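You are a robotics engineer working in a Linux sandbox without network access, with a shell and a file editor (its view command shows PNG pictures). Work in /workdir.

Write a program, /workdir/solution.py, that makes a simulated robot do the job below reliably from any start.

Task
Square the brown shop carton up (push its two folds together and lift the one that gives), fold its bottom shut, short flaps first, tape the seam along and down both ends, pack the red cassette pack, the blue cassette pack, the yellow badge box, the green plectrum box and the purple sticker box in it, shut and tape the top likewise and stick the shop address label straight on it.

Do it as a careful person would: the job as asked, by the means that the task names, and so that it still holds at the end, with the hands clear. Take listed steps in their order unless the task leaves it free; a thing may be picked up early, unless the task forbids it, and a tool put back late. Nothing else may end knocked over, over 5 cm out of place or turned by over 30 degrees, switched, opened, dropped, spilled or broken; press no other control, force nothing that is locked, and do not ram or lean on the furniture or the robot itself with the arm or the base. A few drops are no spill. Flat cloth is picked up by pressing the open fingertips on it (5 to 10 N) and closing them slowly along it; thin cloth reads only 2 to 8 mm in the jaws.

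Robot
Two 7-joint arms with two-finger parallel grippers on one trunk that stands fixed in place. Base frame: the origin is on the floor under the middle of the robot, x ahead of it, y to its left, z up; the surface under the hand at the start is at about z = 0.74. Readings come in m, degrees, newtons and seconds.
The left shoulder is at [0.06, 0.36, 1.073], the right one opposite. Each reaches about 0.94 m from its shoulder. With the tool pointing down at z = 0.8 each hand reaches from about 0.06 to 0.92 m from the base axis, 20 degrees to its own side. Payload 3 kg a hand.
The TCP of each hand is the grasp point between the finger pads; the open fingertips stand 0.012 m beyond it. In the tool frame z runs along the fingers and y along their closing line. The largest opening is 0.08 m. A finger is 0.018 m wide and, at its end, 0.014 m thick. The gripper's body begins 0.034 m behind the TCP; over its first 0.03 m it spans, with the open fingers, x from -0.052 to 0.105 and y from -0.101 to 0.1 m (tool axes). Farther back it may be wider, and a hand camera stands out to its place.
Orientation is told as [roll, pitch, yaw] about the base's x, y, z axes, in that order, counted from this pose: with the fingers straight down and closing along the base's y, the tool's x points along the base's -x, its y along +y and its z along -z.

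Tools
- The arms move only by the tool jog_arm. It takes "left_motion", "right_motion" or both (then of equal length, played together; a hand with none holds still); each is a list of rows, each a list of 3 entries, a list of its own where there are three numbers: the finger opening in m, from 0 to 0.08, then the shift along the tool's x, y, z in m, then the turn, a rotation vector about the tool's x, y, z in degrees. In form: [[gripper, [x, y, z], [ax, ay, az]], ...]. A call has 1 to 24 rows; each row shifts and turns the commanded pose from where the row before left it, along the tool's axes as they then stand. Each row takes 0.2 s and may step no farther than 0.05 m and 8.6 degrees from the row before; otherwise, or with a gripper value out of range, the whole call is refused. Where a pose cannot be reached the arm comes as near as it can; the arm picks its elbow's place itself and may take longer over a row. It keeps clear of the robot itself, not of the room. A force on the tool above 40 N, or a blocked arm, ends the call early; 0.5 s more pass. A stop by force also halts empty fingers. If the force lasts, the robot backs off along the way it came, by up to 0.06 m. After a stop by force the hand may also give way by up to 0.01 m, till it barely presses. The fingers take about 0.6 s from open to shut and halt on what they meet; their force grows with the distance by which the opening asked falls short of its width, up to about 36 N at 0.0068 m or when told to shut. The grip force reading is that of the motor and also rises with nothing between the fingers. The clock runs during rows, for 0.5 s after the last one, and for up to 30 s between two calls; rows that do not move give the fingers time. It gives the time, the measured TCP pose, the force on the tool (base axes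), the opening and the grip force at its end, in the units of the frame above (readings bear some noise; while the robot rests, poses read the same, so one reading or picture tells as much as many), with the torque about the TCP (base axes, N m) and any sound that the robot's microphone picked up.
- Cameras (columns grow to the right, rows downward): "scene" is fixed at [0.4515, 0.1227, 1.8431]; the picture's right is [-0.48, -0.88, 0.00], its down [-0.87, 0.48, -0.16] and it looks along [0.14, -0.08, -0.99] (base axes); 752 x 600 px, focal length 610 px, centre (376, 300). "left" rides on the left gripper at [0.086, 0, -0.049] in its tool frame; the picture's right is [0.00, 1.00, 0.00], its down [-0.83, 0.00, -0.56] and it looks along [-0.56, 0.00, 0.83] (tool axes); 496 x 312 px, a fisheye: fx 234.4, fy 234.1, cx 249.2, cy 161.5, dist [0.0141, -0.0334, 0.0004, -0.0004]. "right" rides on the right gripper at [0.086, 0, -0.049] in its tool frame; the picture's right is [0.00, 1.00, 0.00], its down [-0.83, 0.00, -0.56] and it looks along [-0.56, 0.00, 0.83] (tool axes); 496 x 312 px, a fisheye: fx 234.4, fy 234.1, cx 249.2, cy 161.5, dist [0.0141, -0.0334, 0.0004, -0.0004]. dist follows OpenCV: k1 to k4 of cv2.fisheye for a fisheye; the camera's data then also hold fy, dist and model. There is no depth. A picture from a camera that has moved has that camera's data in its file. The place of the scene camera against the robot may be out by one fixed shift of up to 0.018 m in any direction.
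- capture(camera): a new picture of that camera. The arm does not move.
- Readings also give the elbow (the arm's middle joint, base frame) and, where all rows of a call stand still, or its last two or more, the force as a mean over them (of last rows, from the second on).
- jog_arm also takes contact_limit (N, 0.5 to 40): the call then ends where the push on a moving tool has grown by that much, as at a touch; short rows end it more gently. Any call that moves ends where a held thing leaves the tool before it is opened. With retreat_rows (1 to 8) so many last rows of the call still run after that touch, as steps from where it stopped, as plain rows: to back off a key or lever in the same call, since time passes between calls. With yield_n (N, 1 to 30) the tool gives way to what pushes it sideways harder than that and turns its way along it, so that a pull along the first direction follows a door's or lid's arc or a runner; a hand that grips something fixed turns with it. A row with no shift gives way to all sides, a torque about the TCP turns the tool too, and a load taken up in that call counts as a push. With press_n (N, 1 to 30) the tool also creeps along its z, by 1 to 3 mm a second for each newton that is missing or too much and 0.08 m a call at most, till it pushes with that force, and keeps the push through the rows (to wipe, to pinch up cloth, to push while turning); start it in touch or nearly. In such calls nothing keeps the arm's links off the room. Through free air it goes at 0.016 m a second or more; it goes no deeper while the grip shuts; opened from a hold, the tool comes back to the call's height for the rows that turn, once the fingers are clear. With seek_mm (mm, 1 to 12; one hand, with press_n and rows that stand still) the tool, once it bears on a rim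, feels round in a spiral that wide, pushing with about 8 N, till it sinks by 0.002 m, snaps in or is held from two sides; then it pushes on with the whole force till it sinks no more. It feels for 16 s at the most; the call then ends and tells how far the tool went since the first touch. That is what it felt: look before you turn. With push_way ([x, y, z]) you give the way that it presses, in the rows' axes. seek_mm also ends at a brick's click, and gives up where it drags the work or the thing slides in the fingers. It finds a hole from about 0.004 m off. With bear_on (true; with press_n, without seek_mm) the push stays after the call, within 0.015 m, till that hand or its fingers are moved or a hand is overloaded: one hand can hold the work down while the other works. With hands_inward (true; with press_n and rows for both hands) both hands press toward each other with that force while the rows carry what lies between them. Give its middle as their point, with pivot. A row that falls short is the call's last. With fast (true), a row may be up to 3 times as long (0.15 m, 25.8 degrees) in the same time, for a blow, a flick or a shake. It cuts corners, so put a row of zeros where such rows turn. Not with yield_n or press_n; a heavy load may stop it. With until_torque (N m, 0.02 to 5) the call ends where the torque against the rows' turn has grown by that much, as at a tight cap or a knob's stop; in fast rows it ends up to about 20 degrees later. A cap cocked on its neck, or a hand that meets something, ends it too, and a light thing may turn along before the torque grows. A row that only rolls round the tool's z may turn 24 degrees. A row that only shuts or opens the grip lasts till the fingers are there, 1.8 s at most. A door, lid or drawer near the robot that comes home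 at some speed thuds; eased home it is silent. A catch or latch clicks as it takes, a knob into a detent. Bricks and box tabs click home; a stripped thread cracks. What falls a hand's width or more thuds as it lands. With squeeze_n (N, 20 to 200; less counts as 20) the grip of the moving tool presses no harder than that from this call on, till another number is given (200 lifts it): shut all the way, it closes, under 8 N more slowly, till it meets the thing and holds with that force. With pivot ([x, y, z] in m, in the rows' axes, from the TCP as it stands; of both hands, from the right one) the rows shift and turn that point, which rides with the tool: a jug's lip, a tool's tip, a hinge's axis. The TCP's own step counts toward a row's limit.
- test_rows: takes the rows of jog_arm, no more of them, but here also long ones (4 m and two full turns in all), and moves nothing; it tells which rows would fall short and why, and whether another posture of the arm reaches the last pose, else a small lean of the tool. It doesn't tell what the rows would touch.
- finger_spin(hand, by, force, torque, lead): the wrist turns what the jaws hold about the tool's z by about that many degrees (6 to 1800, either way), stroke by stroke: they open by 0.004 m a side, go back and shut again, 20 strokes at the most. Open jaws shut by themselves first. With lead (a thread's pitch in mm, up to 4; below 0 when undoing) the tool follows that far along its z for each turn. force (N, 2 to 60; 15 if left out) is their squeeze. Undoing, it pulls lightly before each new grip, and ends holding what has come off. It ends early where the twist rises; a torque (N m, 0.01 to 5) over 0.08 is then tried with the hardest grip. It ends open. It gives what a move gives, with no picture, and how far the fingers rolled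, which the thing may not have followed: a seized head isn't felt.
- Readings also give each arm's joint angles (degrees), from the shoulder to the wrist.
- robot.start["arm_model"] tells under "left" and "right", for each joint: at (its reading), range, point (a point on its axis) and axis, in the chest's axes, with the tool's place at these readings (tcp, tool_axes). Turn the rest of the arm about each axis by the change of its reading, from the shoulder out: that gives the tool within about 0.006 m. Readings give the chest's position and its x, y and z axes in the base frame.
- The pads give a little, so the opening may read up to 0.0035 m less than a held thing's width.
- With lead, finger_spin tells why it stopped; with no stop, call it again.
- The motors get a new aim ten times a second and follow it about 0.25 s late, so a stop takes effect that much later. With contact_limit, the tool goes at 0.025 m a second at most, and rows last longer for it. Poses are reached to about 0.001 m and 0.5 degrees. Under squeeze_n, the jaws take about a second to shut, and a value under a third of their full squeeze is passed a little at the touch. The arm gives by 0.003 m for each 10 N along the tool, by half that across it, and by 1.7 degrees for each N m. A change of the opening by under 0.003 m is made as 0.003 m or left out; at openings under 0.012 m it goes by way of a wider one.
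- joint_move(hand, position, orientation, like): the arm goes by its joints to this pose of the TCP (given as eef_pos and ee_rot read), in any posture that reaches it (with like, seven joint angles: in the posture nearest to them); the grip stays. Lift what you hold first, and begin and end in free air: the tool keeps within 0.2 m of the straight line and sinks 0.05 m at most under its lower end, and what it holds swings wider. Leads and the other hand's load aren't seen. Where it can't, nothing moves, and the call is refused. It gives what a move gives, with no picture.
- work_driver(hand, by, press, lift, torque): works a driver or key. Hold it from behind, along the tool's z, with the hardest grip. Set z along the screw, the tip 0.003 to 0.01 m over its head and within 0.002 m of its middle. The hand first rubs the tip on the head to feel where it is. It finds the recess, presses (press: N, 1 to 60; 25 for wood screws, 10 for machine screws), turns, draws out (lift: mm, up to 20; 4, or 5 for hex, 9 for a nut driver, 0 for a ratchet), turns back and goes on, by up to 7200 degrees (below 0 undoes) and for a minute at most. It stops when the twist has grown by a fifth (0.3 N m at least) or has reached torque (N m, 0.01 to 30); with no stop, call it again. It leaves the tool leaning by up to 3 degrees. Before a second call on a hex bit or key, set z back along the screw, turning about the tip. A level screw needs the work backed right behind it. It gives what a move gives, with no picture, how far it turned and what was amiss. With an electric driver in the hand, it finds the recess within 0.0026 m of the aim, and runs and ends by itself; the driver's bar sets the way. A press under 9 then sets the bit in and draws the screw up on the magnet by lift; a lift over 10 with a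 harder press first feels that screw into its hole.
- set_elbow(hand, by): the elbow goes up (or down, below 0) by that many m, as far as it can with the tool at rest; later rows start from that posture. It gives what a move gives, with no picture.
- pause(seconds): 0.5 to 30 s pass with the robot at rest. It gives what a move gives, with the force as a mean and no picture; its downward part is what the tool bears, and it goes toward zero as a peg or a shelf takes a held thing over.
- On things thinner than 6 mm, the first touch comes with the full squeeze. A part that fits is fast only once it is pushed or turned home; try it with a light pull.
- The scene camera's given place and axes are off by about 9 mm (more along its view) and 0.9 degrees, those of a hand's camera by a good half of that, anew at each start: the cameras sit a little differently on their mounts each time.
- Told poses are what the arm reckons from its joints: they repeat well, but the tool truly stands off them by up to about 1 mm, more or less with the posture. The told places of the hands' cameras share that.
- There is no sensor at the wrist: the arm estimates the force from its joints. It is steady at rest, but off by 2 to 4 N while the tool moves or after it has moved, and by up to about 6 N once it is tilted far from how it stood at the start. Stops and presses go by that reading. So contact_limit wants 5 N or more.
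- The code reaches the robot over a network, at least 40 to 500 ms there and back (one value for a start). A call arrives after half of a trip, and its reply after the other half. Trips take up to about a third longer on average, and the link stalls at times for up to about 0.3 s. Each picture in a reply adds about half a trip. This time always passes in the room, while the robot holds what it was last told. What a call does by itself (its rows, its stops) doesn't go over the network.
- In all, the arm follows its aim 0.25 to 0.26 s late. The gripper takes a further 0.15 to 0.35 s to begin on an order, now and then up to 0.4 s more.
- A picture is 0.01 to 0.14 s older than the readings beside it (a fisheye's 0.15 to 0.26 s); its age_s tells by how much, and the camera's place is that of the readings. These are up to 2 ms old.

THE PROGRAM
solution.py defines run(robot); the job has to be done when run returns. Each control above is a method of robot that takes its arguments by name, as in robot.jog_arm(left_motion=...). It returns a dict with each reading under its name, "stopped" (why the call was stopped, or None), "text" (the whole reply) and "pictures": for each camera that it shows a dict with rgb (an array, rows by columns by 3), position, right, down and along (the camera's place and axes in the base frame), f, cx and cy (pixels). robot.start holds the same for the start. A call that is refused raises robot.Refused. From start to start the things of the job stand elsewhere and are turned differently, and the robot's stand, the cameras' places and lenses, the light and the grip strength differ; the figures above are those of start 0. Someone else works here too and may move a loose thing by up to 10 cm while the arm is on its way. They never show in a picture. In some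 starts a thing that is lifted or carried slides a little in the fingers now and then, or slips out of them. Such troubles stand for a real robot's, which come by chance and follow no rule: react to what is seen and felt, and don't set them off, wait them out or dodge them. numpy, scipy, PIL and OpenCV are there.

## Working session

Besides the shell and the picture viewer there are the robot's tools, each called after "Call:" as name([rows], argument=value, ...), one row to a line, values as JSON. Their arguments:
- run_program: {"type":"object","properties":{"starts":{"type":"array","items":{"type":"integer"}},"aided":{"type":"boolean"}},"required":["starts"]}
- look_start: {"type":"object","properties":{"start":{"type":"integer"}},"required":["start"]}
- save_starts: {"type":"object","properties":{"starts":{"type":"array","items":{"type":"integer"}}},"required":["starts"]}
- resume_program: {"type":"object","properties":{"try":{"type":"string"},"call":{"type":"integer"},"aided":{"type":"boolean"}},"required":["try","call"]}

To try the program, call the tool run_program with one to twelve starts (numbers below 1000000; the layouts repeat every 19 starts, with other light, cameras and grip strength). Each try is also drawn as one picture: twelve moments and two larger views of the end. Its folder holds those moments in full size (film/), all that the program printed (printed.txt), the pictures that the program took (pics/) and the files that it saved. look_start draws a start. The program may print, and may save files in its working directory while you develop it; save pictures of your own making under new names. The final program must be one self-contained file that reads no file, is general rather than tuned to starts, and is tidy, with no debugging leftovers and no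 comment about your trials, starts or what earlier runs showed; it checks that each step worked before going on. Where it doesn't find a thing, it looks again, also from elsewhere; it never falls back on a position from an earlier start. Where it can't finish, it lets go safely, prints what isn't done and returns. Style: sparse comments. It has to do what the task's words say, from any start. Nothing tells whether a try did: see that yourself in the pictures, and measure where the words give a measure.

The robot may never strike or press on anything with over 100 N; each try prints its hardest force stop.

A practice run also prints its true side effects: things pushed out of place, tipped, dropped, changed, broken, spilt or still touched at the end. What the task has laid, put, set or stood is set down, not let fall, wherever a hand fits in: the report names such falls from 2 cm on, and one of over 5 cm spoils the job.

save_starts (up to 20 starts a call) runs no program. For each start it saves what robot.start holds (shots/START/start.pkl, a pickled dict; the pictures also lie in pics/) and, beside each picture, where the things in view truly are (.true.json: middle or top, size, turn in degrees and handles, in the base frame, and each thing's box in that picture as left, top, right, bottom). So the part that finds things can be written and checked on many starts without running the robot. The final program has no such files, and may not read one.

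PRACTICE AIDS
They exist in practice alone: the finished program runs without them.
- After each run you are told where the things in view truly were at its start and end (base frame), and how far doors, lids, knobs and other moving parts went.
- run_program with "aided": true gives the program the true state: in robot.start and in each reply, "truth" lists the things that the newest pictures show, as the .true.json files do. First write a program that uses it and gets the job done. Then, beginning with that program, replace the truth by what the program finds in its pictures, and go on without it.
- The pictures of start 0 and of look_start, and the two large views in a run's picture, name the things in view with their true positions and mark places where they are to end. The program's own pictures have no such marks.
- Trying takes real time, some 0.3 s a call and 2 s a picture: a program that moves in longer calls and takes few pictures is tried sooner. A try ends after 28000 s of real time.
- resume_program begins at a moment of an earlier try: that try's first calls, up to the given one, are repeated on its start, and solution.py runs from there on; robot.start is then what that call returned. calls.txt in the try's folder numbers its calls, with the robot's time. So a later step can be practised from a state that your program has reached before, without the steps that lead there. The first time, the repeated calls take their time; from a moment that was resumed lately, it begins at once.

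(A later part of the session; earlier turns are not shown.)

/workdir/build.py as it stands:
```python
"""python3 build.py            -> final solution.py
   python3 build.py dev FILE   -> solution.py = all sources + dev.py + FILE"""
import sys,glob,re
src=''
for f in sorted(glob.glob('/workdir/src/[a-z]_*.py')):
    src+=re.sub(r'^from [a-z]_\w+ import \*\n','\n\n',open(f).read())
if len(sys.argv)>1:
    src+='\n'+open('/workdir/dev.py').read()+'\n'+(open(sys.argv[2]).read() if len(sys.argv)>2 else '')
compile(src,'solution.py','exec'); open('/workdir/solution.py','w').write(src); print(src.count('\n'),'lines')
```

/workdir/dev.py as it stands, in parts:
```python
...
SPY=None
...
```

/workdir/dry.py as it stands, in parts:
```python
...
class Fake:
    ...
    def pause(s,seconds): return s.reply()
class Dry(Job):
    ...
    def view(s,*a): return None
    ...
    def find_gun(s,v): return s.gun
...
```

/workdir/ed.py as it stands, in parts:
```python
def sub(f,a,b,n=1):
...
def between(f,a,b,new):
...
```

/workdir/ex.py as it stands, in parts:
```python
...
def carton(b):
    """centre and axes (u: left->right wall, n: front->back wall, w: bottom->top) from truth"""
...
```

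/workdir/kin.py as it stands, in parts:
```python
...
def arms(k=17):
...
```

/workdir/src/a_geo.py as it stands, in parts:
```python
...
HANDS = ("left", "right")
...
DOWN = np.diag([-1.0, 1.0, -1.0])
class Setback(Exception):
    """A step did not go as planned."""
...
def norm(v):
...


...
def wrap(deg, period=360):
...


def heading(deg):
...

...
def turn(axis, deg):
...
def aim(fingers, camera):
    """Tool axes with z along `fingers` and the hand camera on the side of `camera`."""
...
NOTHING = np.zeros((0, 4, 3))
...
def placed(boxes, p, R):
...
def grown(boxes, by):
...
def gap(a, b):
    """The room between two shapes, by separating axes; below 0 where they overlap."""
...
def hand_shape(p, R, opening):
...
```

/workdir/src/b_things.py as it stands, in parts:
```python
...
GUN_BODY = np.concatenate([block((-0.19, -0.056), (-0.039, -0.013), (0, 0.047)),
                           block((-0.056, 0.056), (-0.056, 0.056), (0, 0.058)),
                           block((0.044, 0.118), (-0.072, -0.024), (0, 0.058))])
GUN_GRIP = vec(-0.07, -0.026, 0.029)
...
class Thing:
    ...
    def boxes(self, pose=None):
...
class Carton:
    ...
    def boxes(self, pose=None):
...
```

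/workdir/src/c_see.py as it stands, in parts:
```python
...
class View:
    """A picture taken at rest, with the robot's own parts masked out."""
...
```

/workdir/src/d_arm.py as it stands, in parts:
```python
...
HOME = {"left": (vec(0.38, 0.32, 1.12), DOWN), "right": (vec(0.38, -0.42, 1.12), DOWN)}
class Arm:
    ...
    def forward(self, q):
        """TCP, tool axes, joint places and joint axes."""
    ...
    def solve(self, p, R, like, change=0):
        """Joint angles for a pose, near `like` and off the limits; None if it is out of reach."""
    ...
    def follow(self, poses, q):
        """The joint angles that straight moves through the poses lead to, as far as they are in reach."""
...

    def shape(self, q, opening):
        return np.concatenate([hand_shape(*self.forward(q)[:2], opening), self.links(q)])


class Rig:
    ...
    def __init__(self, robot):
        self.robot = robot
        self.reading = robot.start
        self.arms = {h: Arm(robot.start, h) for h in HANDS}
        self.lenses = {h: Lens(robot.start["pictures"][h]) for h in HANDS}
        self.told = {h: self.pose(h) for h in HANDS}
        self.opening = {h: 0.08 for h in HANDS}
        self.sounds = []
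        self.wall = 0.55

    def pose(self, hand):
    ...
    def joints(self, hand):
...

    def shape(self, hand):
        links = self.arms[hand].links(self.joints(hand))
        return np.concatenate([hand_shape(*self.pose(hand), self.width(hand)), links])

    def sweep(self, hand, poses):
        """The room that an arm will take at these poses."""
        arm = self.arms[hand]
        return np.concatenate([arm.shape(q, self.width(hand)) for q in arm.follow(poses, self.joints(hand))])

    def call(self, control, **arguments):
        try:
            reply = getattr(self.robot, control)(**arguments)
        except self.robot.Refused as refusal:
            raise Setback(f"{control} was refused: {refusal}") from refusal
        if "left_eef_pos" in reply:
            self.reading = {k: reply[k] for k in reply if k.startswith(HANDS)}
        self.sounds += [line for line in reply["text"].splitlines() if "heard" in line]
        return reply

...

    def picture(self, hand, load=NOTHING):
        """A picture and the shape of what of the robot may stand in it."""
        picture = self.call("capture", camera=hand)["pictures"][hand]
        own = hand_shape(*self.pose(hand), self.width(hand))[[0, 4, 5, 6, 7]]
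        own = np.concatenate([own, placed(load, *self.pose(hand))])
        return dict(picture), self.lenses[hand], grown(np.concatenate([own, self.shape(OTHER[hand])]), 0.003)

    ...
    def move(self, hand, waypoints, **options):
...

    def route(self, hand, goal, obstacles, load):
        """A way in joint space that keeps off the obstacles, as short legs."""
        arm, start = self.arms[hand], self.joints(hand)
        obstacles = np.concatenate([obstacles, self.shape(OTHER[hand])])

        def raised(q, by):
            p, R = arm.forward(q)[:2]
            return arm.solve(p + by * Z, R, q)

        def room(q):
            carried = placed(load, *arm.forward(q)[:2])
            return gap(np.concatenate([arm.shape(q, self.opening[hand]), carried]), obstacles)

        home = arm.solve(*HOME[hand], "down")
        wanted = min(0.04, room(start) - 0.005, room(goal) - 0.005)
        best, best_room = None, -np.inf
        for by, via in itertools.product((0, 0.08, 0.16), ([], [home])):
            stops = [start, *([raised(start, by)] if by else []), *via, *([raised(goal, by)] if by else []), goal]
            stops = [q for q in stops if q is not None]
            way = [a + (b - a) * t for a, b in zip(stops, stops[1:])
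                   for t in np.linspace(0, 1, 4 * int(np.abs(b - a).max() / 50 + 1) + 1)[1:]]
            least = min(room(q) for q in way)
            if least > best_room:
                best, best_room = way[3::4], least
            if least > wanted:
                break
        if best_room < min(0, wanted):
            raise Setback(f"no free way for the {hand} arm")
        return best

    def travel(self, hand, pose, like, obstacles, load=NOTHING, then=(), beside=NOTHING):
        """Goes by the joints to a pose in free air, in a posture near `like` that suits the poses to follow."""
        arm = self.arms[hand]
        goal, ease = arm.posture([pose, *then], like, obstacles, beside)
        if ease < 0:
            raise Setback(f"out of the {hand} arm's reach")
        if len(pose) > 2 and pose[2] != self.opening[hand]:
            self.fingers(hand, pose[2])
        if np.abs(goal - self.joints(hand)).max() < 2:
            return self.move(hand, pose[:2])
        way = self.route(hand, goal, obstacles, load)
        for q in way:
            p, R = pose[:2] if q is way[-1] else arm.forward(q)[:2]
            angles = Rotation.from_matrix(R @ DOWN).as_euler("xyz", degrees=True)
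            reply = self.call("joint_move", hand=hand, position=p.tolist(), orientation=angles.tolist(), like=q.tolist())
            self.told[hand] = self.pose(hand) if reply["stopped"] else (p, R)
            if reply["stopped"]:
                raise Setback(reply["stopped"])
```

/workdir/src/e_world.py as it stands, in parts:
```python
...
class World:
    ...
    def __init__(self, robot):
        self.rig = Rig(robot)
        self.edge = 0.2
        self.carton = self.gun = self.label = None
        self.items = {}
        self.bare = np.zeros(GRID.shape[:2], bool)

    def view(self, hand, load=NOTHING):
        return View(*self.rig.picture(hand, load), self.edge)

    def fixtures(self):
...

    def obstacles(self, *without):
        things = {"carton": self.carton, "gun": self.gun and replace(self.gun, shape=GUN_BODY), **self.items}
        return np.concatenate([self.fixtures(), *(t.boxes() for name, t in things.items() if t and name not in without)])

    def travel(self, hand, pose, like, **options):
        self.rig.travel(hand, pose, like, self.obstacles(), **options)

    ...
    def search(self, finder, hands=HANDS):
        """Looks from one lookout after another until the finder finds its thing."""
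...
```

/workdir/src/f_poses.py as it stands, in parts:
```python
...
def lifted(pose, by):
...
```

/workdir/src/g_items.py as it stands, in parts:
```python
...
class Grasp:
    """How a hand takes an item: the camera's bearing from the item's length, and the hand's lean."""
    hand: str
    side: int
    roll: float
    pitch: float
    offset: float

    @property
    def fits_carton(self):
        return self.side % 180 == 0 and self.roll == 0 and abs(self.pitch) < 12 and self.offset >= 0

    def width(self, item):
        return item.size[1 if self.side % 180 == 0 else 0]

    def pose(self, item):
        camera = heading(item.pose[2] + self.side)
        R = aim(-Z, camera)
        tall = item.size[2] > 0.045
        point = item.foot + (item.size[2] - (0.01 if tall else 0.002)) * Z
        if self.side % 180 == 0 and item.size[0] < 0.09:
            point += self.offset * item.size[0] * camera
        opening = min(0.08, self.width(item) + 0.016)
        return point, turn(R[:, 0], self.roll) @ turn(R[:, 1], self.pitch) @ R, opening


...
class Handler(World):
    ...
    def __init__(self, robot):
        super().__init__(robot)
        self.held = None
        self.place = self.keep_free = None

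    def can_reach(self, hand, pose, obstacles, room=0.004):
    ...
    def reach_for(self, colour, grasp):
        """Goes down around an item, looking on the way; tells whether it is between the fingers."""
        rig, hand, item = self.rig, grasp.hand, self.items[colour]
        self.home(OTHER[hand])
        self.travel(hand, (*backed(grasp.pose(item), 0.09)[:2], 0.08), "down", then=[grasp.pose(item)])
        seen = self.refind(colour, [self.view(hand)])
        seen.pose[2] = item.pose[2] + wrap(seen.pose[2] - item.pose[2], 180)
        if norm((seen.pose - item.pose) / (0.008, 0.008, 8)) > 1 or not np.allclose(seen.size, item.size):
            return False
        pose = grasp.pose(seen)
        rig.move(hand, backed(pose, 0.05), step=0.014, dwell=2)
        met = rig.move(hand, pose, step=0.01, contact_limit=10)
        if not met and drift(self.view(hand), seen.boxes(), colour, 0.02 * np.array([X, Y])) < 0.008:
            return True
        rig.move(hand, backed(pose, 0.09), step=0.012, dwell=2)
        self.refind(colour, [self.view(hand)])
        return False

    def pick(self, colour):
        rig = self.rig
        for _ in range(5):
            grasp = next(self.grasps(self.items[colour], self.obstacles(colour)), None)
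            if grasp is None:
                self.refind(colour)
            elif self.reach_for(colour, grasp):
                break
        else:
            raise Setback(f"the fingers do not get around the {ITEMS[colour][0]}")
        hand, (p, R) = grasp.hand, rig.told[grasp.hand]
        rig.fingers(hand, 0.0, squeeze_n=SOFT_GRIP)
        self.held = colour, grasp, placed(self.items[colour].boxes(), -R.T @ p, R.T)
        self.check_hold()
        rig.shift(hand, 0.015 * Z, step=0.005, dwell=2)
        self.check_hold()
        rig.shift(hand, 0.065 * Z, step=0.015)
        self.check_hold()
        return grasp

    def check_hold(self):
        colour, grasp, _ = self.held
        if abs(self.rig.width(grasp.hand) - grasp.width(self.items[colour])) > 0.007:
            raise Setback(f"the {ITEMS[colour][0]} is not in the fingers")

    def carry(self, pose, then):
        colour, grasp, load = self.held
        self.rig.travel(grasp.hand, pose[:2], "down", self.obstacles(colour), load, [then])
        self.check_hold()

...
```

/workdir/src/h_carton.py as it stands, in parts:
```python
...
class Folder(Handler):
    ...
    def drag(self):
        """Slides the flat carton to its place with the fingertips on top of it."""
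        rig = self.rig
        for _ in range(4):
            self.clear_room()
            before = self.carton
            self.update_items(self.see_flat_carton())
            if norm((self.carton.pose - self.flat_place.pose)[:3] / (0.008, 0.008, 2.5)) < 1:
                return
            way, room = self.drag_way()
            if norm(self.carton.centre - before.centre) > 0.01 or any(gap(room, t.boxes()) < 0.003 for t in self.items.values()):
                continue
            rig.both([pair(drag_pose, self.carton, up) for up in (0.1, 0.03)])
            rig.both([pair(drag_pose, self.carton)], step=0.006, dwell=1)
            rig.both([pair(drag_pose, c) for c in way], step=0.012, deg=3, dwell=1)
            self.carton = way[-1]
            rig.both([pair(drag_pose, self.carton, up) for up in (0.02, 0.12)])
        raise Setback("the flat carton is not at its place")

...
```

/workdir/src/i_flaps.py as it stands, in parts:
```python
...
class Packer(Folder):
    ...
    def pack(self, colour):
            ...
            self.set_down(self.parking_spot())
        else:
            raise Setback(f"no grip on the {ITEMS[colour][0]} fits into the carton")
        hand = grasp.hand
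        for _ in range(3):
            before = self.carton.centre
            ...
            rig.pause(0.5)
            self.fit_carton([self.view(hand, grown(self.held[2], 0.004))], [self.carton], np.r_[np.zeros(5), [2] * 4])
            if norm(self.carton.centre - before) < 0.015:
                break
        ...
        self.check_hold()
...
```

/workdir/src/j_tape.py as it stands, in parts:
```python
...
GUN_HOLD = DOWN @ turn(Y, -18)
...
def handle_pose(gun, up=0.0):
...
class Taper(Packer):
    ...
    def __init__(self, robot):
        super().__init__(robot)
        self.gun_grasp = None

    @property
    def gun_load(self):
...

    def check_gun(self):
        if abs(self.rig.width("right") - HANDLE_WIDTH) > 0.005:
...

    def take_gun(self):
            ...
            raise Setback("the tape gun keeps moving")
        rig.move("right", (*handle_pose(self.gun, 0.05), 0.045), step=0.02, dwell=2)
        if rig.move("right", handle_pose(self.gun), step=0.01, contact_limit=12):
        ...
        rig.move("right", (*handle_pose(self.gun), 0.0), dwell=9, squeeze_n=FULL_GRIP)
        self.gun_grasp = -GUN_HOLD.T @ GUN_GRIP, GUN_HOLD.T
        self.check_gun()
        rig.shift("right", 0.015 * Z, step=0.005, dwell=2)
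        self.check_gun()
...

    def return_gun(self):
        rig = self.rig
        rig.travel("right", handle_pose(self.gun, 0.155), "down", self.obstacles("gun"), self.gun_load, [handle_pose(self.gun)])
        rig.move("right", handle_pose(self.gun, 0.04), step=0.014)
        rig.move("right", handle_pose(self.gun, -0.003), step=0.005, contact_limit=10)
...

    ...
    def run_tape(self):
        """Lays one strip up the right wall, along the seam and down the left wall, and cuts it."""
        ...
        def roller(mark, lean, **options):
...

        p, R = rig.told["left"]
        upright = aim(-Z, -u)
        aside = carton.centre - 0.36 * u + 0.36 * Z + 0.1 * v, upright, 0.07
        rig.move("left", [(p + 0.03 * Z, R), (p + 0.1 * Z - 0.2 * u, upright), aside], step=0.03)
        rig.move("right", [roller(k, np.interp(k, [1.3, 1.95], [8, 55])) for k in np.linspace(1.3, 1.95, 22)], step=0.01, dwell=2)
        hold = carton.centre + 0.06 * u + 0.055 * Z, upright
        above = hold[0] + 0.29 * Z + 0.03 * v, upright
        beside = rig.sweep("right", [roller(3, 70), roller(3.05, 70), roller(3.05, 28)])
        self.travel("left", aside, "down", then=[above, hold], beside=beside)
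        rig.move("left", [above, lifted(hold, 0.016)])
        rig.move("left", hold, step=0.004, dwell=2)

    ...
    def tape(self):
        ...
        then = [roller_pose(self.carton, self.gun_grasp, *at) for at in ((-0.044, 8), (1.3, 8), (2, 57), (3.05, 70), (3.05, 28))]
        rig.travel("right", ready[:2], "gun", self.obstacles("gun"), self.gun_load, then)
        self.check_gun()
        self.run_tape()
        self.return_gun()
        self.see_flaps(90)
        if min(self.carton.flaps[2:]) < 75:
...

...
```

```bash
cd /workdir; cat x_job.py cfg.py dry.py logs.sh ed.py; cat tsee.py
```

```text
# dev runner: staged, with resumable states
CFG=dict(stop=99,tries=1)
exec(open('/workdir/cfg.py').read())
import types
_m=sys.modules['sol']=types.ModuleType('sol')
for _c in (Rig,Arm,Lens,Thing,Carton,Grasp): _c.__module__='sol'; setattr(_m,_c.__name__,_c)
_U=pickle.Unpickler
def key(r): return '/workdir/states/%.2f_%.4f_%.4f.pkl'%(r['time'],r['left_eef_pos'][0],r['right_eef_pos'][1])
def nearest(r):
    import glob
    val=lambda f:np.array([float(x) for x in os.path.basename(f)[:-4].split('_')]); me=val(key(r))
    return min(glob.glob('/workdir/states/*.pkl'),key=lambda f:norm((val(f)-me)/(1,.001,.001))-os.path.getmtime(f)*1e-5)
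def ctruth():
    T=SPY.T; o=''
    if 'carton' in T: t=T['carton']; o+=f"true {np.array(t['centre'])} yaw {t.get('yaw')}"+('' if 'carton' in SPY.seen else '?')
    f=lambda n:f"{T[n].get('now',-99):.0f}"+('' if n in SPY.seen else '?') if n in T else '-'
    return o+' w '+f('left wall')+' b '+' '.join(f(k+' bottom flap') for k in('left','right','back','front'))+' t '+' '.join(f(k+' top flap') for k in('left','right','back','front'))
_fit=World.fit_carton
def _fit2(self,*a):
    try: m=_fit(self,*a)
    except Setback: say(f'  fit FAILED n{SPY.n}',ctruth()); raise
    c=self.carton; e=''
    if {'left wall','right wall'}<=set(SPY.T):
        d=(tv('left wall')+tv('right wall'))/2-c.centre; e=f"err {d@c.u*1e3:.0f},{d@c.v*1e3:.0f},{d[2]*1e3:.0f},{wrap(bearing(tv('right wall')-tv('left wall'))-c.pose[2]):.1f}"+('' if {'left wall','right wall'}<=SPY.seen else '?')
    say(f"  fit n{SPY.n} m{m:.2f} r{c.roll} {c.pose[0]:.3f} {c.pose[1]:.3f} {c.pose[2]:.1f} w{c.pose[3]:.0f}",*c.pose[4:].round().astype(int),'|',e,ctruth().split(' w ')[1]); return m
World.fit_carton=_fit2
def _trace(cls,name,show=None):
    f=getattr(cls,name)
    def g(self,*a,**k):
        r=f(self,*a,**k); say(f'  {name}{[x for x in a if isinstance(x,(str,int,float))] or ""} n{SPY.n}',show(self,r,*a) if show else ''); return r
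    setattr(cls,name,g)
_trace(Folder,'plan',lambda j,r:f'{j.place} slide {j.slide} edge {j.edge:.3f} wall {j.rig.wall:.2f}')
_trace(Handler,'pick',lambda j,r,c:f"{r.hand} {r.side} {r.roll} {r.pitch} {r.offset} w{j.rig.width(r.hand):.4f}")
_trace(Handler,'refind',lambda j,r,c,*a:err(r,ITEMS[c][0])+f' {r.pose}')
for _n in('open_up','bend_corners','true_up','flip'): _trace(Folder,_n)
for _n in('fold_flaps','bend_flaps','pack'): _trace(Packer,_n)
for _n in('take_gun','pinch_seam','return_gun'): _trace(Taper,_n)
_trace(Folder,'feel_table',lambda j,r,*a:{h:round(float(v),4) for h,v in r.items()})
_trace(Taper,'bear_on',lambda j,r,*a:f"{r:.4f} F{j.rig.force('right')-a[2]} {j.rig.sounds[-3:]}")
_trace(Taper,'run_tape',lambda j,r:f"whole {r} {j.rig.sounds}")
_trace(World,'find_gun',lambda j,r,*a:err(r,'red tape gun',360,vec(-.036,-.009,0)))
_dr=drift
def drift(v,b,c,st):
    r=_dr(v,b,c,st); say(f'  drift n{SPY.n} {c} {r:.4f} m{Cover([v],b,c,0.04).match(b):.2f}'); return r
_as=Rig.astray
def _as2(s,h):
    r=_as(s,h)
    if r and not SPY.last.get('stopped'): say(f'  astray n{SPY.n} {h} d{(s.pose(h)[0]-s.told[h][0])*1e3} rot{norm(rotvec(s.pose(h)[1].T@s.told[h][1])):.1f} F{s.force(h)} q{s.joints(h).round()}',[l[60:330] for l in SPY.last['text'].splitlines() if 'short' in l or 'reach' in l])
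    return r and not CFG.get('lenient')
Rig.astray=_as2
_call=Rig.call
def _call2(s,c,**k):
    r=_call(s,c,**k)
    if c in('jog_arm','joint_move'):
        sh={h:s.shape(h) for h in HANDS}; g=gap(*sh.values()); ym=corners(sh['left'])[:,1].max(); hs=[h for h in HANDS if h+'_motion' in k or k.get('hand')==h]
        if g<0.0 or ym>s.wall-0.015 or (r['stopped'] and 'contact_limit' not in k) or CFG.get('verbose',(0,0))[0]<=SPY.n<CFG.get('verbose',(0,0))[1]:
            say(f'   .{SPY.n} gap{g*1e3:.0f} y{ym:.2f}',*[f"{h[0].upper()} {' '.join('%.0f'%x for x in s.pose(h)[0]*1e3)} F{','.join('%.0f'%x for x in s.force(h))}"+(f" q{','.join('%.0f'%x for x in s.joints(h))}" if CFG.get('q',1) else '') for h in hs],CFG.get('extra',lambda:'')())
    return r
Rig.call=_call2
def run(robot):
    global SPY,JOB
    SPY=Spy(robot); first=0
    if robot.start['time']>0:
        d=_U(open(nearest(robot.start),'rb')).load(); job=Job.__new__(Job); job.__dict__.update(CFG.get('defaults',{})); job.__dict__.update(d['job']); job.rig.wall=getattr(job.rig,'wall',0) or job.wall; job.rig.robot=SPY; SPY.T={**d['T'],**SPY.T}; SPY.n=d['n']; first=d['step']
    else: job=Job(SPY)
    JOB=job
    for i,(name,step) in enumerate(job.steps()):
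        if i<first: continue
        if i>CFG['stop']: break
        if i>first:
            job.rig.pause(0.5); job.rig.robot=None; os.makedirs('/workdir/states',exist_ok=True)
            for f in(key(SPY.last),f's{i}.pkl'): pickle.dump(dict(job=job.__dict__,n=SPY.n,T=SPY.T,step=i),open(f,'wb'))
            job.rig.robot=SPY
        say(f'[{i}] {name} n{SPY.n} t{SPY.t:.0f} cpu{_time.process_time():.0f}')
        for k in range(CFG['tries']):
            try: CFG.get('hook',{}).get(i,lambda j:step())(job); break
            except Exception as e:
                tb=traceback.extract_tb(e.__traceback__); say(f'  !! n{SPY.n} {e!r}'[:200],'>'.join(f'{t.name}:{t.lineno}' for t in tb[2:]))
                if not isinstance(e,Setback) or k==CFG['tries']-1: return
            try: job.recover()
            except Setback as e: say(f'  !! recover n{SPY.n} {e!r}'[:200],'>'.join(f'{t.name}:{t.lineno}' for t in traceback.extract_tb(e.__traceback__)[1:]))
    say(f'end n{SPY.n} t{SPY.t:.0f}')
CFG.update(stop=5,tries=2)
"""kinematic dry run: python3 dry.py [layouts] [-v]"""
import sys,traceback,copy; sys.path.insert(0,'/workdir')
import os; os.environ['OMP_NUM_THREADS']=os.environ['OPENBLAS_NUM_THREADS']='1'
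from tsee import *
import g_items,i_flaps,j_tape
class Fake:
    class Refused(Exception): pass
    def __init__(s,st):
        s.start=st; s.A={h:Arm(st,h) for h in HANDS}; s.q={h:np.array(st[h+'_joint angles'],float) for h in HANDS}; s.w={h:.08 for h in HANDS}; s.n=0; s.notes={}
        s.cmd={h:s.A[h].forward(s.q[h])[:2] for h in HANDS}; s.r=s.reply()
    def reply(s):
        r=dict(text='',stopped=None); s.n+=1
        for h in HANDS:
            p,R=s.A[h].forward(s.q[h])[:2]
            r.update({h+'_eef_pos':p,h+'_ee_rot':Rotation.from_matrix(R@DOWN).as_euler('xyz',degrees=True),h+'_force':np.zeros(3),h+'_width':s.w[h],h+'_joint angles':s.q[h].copy()})
        return r
    def note(s,what,v,lim):
        if v<lim:
            fr=[f.name for f in traceback.extract_stack() if '/src/' in f.filename and f.name not in('call','play','go','move','both','shift','fingers','<lambda>')]
            k=what+'@'+'>'.join(fr[-2:] if fr[-1]!='travel' else [x for x in fr if x!='travel'][-1:]+['T']); s.notes[k]=min(v,s.notes.get(k,9e9))
    def check(s,hs):
        j=s.job; sh={h:s.A[h].shape(s.q[h],max(s.w[h],0)) for h in HANDS}
        if os.environ.get('V') and gap(*sh.values())<-.005:
            N='slab bump cam wrist f f f f upper elbow fore plate link7'.split(); g,a,b=min((gap(sh['left'][[a]],sh['right'][[b]]),a,b) for a in range(13) for b in range(13))
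            print(s.n,[f'{f.name}:{f.lineno}' for f in traceback.extract_stack() if '/src/' in f.filename and 'd_arm' not in f.filename][-1],f'{g*1e3:.0f} L{N[a]} R{N[b]}',s.q['left'].round(),s.q['right'].round())
        s.note('arms',gap(*sh.values())*1e3,5); s.note('wall',(j.rig.wall-corners(sh['left'])[:,1].max())*1e3,15)
        for h in hs:
            s.note('slack'+h[0]+str(np.argmin(np.minimum(s.q[h]-s.A[h].low,s.A[h].high-s.q[h]))+1),s.A[h].slack(s.q[h]),3)
            s.note('feeder',gap(sh[h],j.fixtures()[2:3])*1e3,2)
            if j.gun and not any(f.name in('take_gun','return_gun') for f in traceback.extract_stack()) and not j.gun_grasp: s.note('gun',gap(sh[h],replace(j.gun,shape=GUN_BODY).boxes())*1e3,2)
            if not any(f.name in('pick','set_down','pack') for f in traceback.extract_stack()):
                for c,t in j.items.items(): s.note(c,gap(sh[h],t.boxes())*1e3,2)
        if j.gun_grasp and any(f.name=='run_tape' for f in traceback.extract_stack()):
            g=placed(j.gun_load,*s.A['right'].forward(s.q['right'])[:2]); s.note('gunleft',gap(g,sh['left'])*1e3,0); s.note('gunthings',gap(g,j.obstacles('gun','carton'))*1e3,3)
    def jog_arm(s,**k):
        hs=[h for h in HANDS if h+'_motion' in k]; n=len(k[hs[0]+'_motion'])
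        for i in range(n):
            for h in hs:
                w,d,t=k[h+'_motion'][i]; p,R=s.cmd[h]
                if norm(d)>.05 or norm(t)>8.6 or not 0<=w<=.08: raise s.Refused(str((w,d,t)))
                s.cmd[h]=p+R@d,R@spun(t); s.w[h]=w; s.q[h]=s.A[h].follow([s.cmd[h]],s.q[h])[-1]
            if i%4==3 or i==n-1: s.check(hs)
        return s.reply()
    def joint_move(s,hand,position,orientation,like):
        s.cmd[hand]=np.array(position),tool(*orientation); q0=s.q[hand]; q1=s.A[hand].follow([s.cmd[hand]],np.array(like))[-1]
        for t in (.33,.66,1): s.q[hand]=q0+(q1-q0)*t; s.check([hand])
        return s.reply()
    def pause(s,seconds): return s.reply()
class Dry(Job):
    def survey(s): s.over_flat_carton()
    def view(s,*a): return None
    def over_flat_carton(s):
        s.rig.picture=lambda *a:None
        for index in (0,1): s.rig.go(**{h:s.lookout(h,index) for h in HANDS})
        Job.over_flat_carton(s)
    def fit_carton(s,views,guesses,slack):
        s.carton=replace(guesses[0],pose=guesses[0].pose.copy())
        if s.carton.pose[3]>20: s.carton.pose[3]=90
    def refind(s,c,v=()): return s.items[c]
    def update_items(s,v): pass
    def find_gun(s,v): return s.gun
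    def find_label(s,v): return s.label
    def check_hold(s): pass
    def check_gun(s): pass
    def holds(s,*a): return True
    def bear_on(s,*a): return 0
    def see_flaps(s,e,*a,**k):
        s.carton.flaps[:]=e
        return Job.see_flaps(s,e,*a,**k)
if os.path.exists('/workdir/dry_extra.py'): exec(open('/workdir/dry_extra.py').read())
g_items.drift=i_flaps.drift=j_tape.drift=lambda *a:0
def one(k):
    L=copy.deepcopy(unp('/workdir/layouts2.pkl')[k]); st=pickle.load(open(f'/workdir/shots/{k}/start.pkl','rb')); f=Fake(st); j=Dry(f); f.job=j; j.rig.reading=f.r; j.rig.told=dict(f.cmd)
    j.rig.wall=L.pop('wall'); j.__dict__.update(L); j.rig.heard=lambda x:x=='rip'; t0=time.time(); o=''
    j.carton.pose[:2]+=0.08*j.carton.u[:2]
    j.bare=L.get('bare',(GRID[...,0]>j.edge)&(GRID[...,1]<j.rig.wall-.12)&(GRID[...,0]<.8))
    for i,(name,step) in enumerate(j.steps()):
        if i>int(os.environ.get('STOP',99)): break
        try: step()
        except Exception as e:
            o=f' !! [{i}] {e!r} '+'>'.join(f'{t.name}:{t.lineno}' for t in traceback.extract_tb(e.__traceback__)[1:]); break
    return f"{k} {j.place} s{j.slide} n{f.n} {time.time()-t0:.0f}s{o} "+' '.join(f'{a}={b:.0f}' for a,b in f.notes.items())
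if __name__=='__main__':
    from multiprocessing import Pool
    ks=[int(a) for a in sys.argv[1:]] or range(19)
    for r in Pool(min(len(ks),os.cpu_count())).imap(one,ks): print(r[:int(os.environ.get('W',420))],flush=True)
n=$(ls -d runs/* | tail -1 | cut -c6-8); for d in runs/${n}_*; do echo "== $d $(date +%H:%M)"; cut -c1-${2:-220} $d/log.txt | tail -${1:-40}; done
def sub(f,a,b,n=1):
    f=f if '.' in f else __import__('glob').glob(f'/workdir/src/{f}_*.py')[0]
    s=open(f).read(); assert a in s,(f,a); open(f,'w').write(s.replace(a,b,n))
def between(f,a,b,new):
    f=f if '.' in f else __import__('glob').glob(f'/workdir/src/{f}_*.py')[0]
    s=open(f).read(); i=s.index(a); j=s.index(b,i+1) if b else len(s); open(f,'w').write(s[:i]+new+s[j:])
import sys,pickle,time,glob; sys.path.insert(0,'/workdir/src')
import importlib,os
_m=importlib.import_module(os.path.basename(sorted(glob.glob('/workdir/src/[a-z]_*.py'))[-1])[:-3]); globals().update({k:v for k,v in _m.__dict__.items() if not k.startswith('__')})
np.set_printoptions(linewidth=200,suppress=True,precision=3)
class _U(pickle.Unpickler):
    def find_class(s,m,n): return globals()[n] if 'run_path' in m or m in('__main__','sol') else super().find_class(m,n)
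def unp(f): return _U(open(f,'rb')).load()
def pic(f,edge=0.25):
    d=unp(f); L=Lens(d['pic']); L.mount=d['mount']; L.grey=d['grey']; v=View(d['pic'],L,d['body'],edge); v.T=d['T']; v.hand=d['hand']; return v
def pics(run,ns=None,edge=0.25):
    d=glob.glob(f'/workdir/runs/{run}*')[0]
    return [pic(f,edge) for f in (sorted(glob.glob(d+'/p0*.pkl')) if ns is None else [f'{d}/p{n:04d}.pkl' for n in ns])]
def draw(v,items=(),s=1,gain=110):
    im=np.clip(v.rgb*gain,0,255); im[~v.clear]*=0.6; im=cv2.resize(im.astype(np.uint8),None,fx=s,fy=s,interpolation=cv2.INTER_CUBIC)
    for boxes,col in items:
        for P,c in ((v.outline(boxes)[2],(0,255,255)),(v.trace(boxes,col,3)[2],(255,0,255))):
            for p in P: cv2.circle(im,tuple(np.round((p+0.5)*s-0.5).astype(int).tolist()),0 if c[0]==0 or s<2 else 1,c,-1)
    return im
def save(im,cols=2,f='/workdir/v/a.png'):
    if isinstance(im,list):
        im=im+[im[0]*0]*(-len(im)%cols); im=np.vstack([np.hstack(im[i:i+cols]) for i in range(0,len(im),cols)])
    cv2.imwrite(f,np.ascontiguousarray(im[...,::-1]))
```

```bash
cd /workdir; cat > /tmp/e.py <<'EOF'
import sys; sys.path.insert(0,'/workdir')
from ed import *
sub('j','''    def check_gun(self):''','''    def obstacles(self, *without):
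        if not self.gun_grasp or "gun" in without:
            return super().obstacles(*without)
        return np.concatenate([super().obstacles("gun", *without), placed(self.gun_load, *self.rig.pose("right"))])

    def check_gun(self):''')
between('j','''        for _ in range(4):
            gun = self.gun''','''        rig.move("right", (*handle_pose(self.gun, 0.05)''','''        for _ in range(5):
            gun = self.gun
            above = handle_pose(gun, 0.17)[0] - 0.03 * heading(gun.pose[2]), turn(Z, gun.pose[2]) @ DOWN, 0.08
            self.travel("right", above, "down", then=[handle_pose(gun)])
            rig.pause(0.5)
            seen = self.find_gun([self.view("right")])
            self.gun = seen or self.search(self.find_gun, HANDS[::-1])
            self.gun.pose[2] = gun.pose[2] + wrap(self.gun.pose[2] - gun.pose[2])
            if seen and norm((seen.pose - gun.pose) / (0.015, 0.015, 10)) < 1:
                break
        else:
            raise Setback("the tape gun is not where it was seen")
''')
between('j','''        p, R = rig.told["left"]
        upright''','''        rig.move("left", [above, lifted(hold, 0.016)])''','''        p, R = rig.told["left"]
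        upright = aim(-Z, -u)
        aside = carton.centre - 0.36 * u + 0.36 * Z + 0.1 * v, upright, 0.07
        hold = carton.centre + 0.06 * u + 0.055 * Z, upright
        above = hold[0] + 0.29 * Z + 0.03 * v, upright
        rig.move("left", [(p + 0.03 * Z, R), (p + 0.08 * Z - 0.08 * u, R)], step=0.02)
        beside = rig.sweep("right", [roller(2, 57), roller(3, 70), roller(3.05, 70), roller(3.05, 28)])
        self.travel("left", aside, "down", then=[above, hold], beside=beside)
        rig.move("right", [roller(k, np.interp(k, [1.3, 1.95], [8, 55])) for k in np.linspace(1.3, 1.95, 22)], step=0.01, dwell=2)
''')
sub('j','''        self.run_tape()
        self.return_gun()''','''        self.run_tape()
        self.home("left")
        self.return_gun()''')
between('d','''        home = arm.solve(*HOME[hand], "down")''','''        if best_room < min(0, wanted):''','''        def detours():
            home = arm.solve(*HOME[hand], "down")
            for by, via in itertools.product((0, 0.08, 0.16), ([], [home])):
                yield [raised(start, by), *via, raised(goal, by)] if by else via
            ends = raised(start, 0.08), raised(goal, 0.08)
            for change in np.random.default_rng(0).normal(0, 30, (60, 7)):
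                yield [ends[0], np.clip((start + goal) / 2 + change, arm.low + 10, arm.high - 10), ends[1]]

        wanted = min(0.04, room(start) - 0.005, room(goal) - 0.005)
        best, best_room = None, -np.inf
        for index, via in enumerate(detours()):
            stops = [q for q in (start, *via, goal) if q is not None]
            way = [a + (b - a) * t for a, b in zip(stops, stops[1:])
                   for t in np.linspace(0, 1, 4 * int(np.abs(b - a).max() / 50 + 1) + 1)[1:]]
            rooms = list(itertools.takewhile(lambda least: least > best_room, map(room, way)))
            if len(rooms) == len(way):
                best, best_room = way[3::4], min(rooms)
            if best_room > (wanted if index < 5 else min(wanted, 0.015)):
                break
''')
EOF
python3 /tmp/e.py; python3 build.py dev x_job.py; STOP=5 timeout 500 python3 dry.py 4 6 10 18
```

```text
2227 lines
4 [  0.455  -0.08  -90.   ] s0.143 n177 12s !! [4] Setback("out of the left arm's reach") close_end:164>tape:154>run_tape:122>travel:36>travel:276 
6 [  0.44  -0.08 -90.  ] s0.143 n204 10s !! [4] Setback("out of the left arm's reach") close_end:164>tape:154>run_tape:122>travel:36>travel:276 
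10 [  0.44  -0.08 -90.  ] s0.143 n174 9s !! [4] Setback("out of the left arm's reach") close_end:164>tape:154>run_tape:122>travel:36>travel:276 
18 [  0.53  -0.1  -90.  ] s0.07 n182 7s !! [4] Setback("out of the left arm's reach") close_end:164>tape:154>run_tape:122>travel:36>travel:276 arms@drag=3
```

```bash
cd /workdir; cat > /tmp/e.py <<'EOF'
import sys; sys.path.insert(0,'/workdir')
from ed import *
between('j','''    @property
    def gun_load(self):''','''    def check_gun(self):''','')
sub('j','''        self.gun_grasp = -GUN_HOLD.T @ GUN_GRIP, GUN_HOLD.T
''','''        self.gun_grasp = -GUN_HOLD.T @ GUN_GRIP, GUN_HOLD.T
        self.take("right", "gun", placed(GUN_BODY, *self.gun_grasp))
''')
sub('j','''        rig.travel("right", handle_pose(self.gun, 0.155), "down", self.obstacles("gun"), self.gun_load, [handle_pose(self.gun)])
''','''        self.travel("right", handle_pose(self.gun, 0.155), "down", then=[handle_pose(self.gun)])
''')
sub('j','''        self.gun_grasp = None
        rig.shift''','''        self.gun_grasp = None
        self.leave("right")
        rig.shift''')
sub('j','''        rig.travel("right", ready[:2], "gun", self.obstacles("gun"), self.gun_load, then)''','''        self.travel("right", ready[:2], "gun", then=then)''')
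# rig
sub('d','''        self.sounds = []
''','''        self.load = {h: NOTHING for h in HANDS}
        self.sounds = []
''')
between('d','''    def shape(self, hand):
        links''','''    def call(self''','''    def shape(self, hand):
        pose, links = self.pose(hand), self.arms[hand].links(self.joints(hand))
        return np.concatenate([hand_shape(*pose, self.width(hand)), links, placed(self.load[hand], *pose)])

    def sweep(self, hand, poses):
        """The room that an arm will take at these poses."""
        arm = self.arms[hand]
        return np.concatenate([arm.shape(q, self.width(hand), self.load[hand]) for q in arm.follow(poses, self.joints(hand))[1:]])

''')
sub('d','''    def shape(self, q, opening):
        return np.concatenate([hand_shape(*self.forward(q)[:2], opening), self.links(q)])''','''    def shape(self, q, opening, load=NOTHING):
        pose = self.forward(q)[:2]
        return np.concatenate([hand_shape(*pose, opening), self.links(q), placed(load, *pose)])''')
sub('d','def picture(self, hand, load=NOTHING):','def picture(self, hand):')
sub('d','placed(load, *self.pose(hand))])\n        return dict','placed(grown(self.load[hand], 0.004), *self.pose(hand))])\n        return dict')
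sub('d','def route(self, hand, goal, obstacles, load):','def route(self, hand, goal, obstacles):')
sub('d','''            carried = placed(load, *arm.forward(q)[:2])
            return gap(np.concatenate([arm.shape(q, self.opening[hand]), carried]), obstacles)''','''            return gap(arm.shape(q, self.opening[hand], self.load[hand]), obstacles)''')
sub('d','obstacles, load=NOTHING, then=()','obstacles, then=()')
sub('d','self.route(hand, goal, obstacles, load)','self.route(hand, goal, obstacles)')
sub('d','for q in arm.follow(poses, self.joints(hand))[1:]])','for q in arm.follow(poses, self.joints(hand))])')
# world
sub('e','''    def view(self, hand, load=NOTHING):
        return View(*self.rig.picture(hand, load), self.edge)
''','''    def view(self, hand):
        return View(*self.rig.picture(hand), self.edge)

    def take(self, hand, name, load):
        self.carried, self.rig.load[hand] = name, load

    def leave(self, hand):
        self.take(hand, None, NOTHING)
''')
sub('e','self.carton = self.gun = self.label = None','self.carton = self.gun = self.label = self.carried = None')
sub('e','''        return np.concatenate([self.fixtures(), *(t.boxes() for name, t in things.items() if t and name not in without)])''','''        standing = [t.boxes() for name, t in things.items() if t and name not in (*without, self.carried)]
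        return np.concatenate([self.fixtures(), *standing])''')
# items
sub('g','''        self.held = colour, grasp, placed(self.items[colour].boxes(), -R.T @ p, R.T)
''','''        self.held = colour, grasp
        self.take(hand, colour, placed(self.items[colour].boxes(), -R.T @ p, R.T))
''')
s=open('/workdir/src/g_items.py').read().replace('colour, grasp, _ = self.held','colour, grasp = self.held'); open('/workdir/src/g_items.py','w').write(s)
sub('g','''        colour, grasp, load = self.held
        self.rig.travel(grasp.hand, pose[:2], "down", self.obstacles(colour), load, [then])
''','''        self.travel(self.held[1].hand, pose[:2], "down", then=[then])
''')
sub('g','''        self.held = None
        rig.move(hand, backed''','''        self.held = None
        self.leave(hand)
        rig.move(hand, backed''')
sub('g','''            self.held = None
            self.withdraw''','''            self.held = None
            self.leave(grasp.hand)
            self.withdraw''')
sub('i','[self.view(hand, grown(self.held[2], 0.004))]','[self.view(hand)]')
sub('x_job.py',"job.rig.robot=SPY; SPY.T=","job.rig.__dict__.setdefault('load',{h:NOTHING for h in HANDS}); job.__dict__.setdefault('carried',None); job.rig.robot=SPY; SPY.T=")
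sub('dry.py',"g=placed(j.gun_load,","g=placed(j.rig.load['right'],")
EOF
python3 /tmp/e.py; grep -n "load" dev.py; python3 build.py dev x_job.py; STOP=5 timeout 500 python3 dry.py 4 6 10 18
```

```text
2230 lines
4 [  0.455  -0.08  -90.   ] s0.143 n245 12s arms@tape>run_tape=-7
6 [  0.44  -0.08 -90.  ] s0.143 n269 11s 
10 [  0.44  -0.08 -90.  ] s0.143 n239 10s 
18 [  0.53  -0.1  -90.  ] s0.07 n182 6s !! [4] Setback("out of the left arm's reach") close_end:157>tape:147>run_tape:115>travel:43>travel:277 arms@drag=3
```

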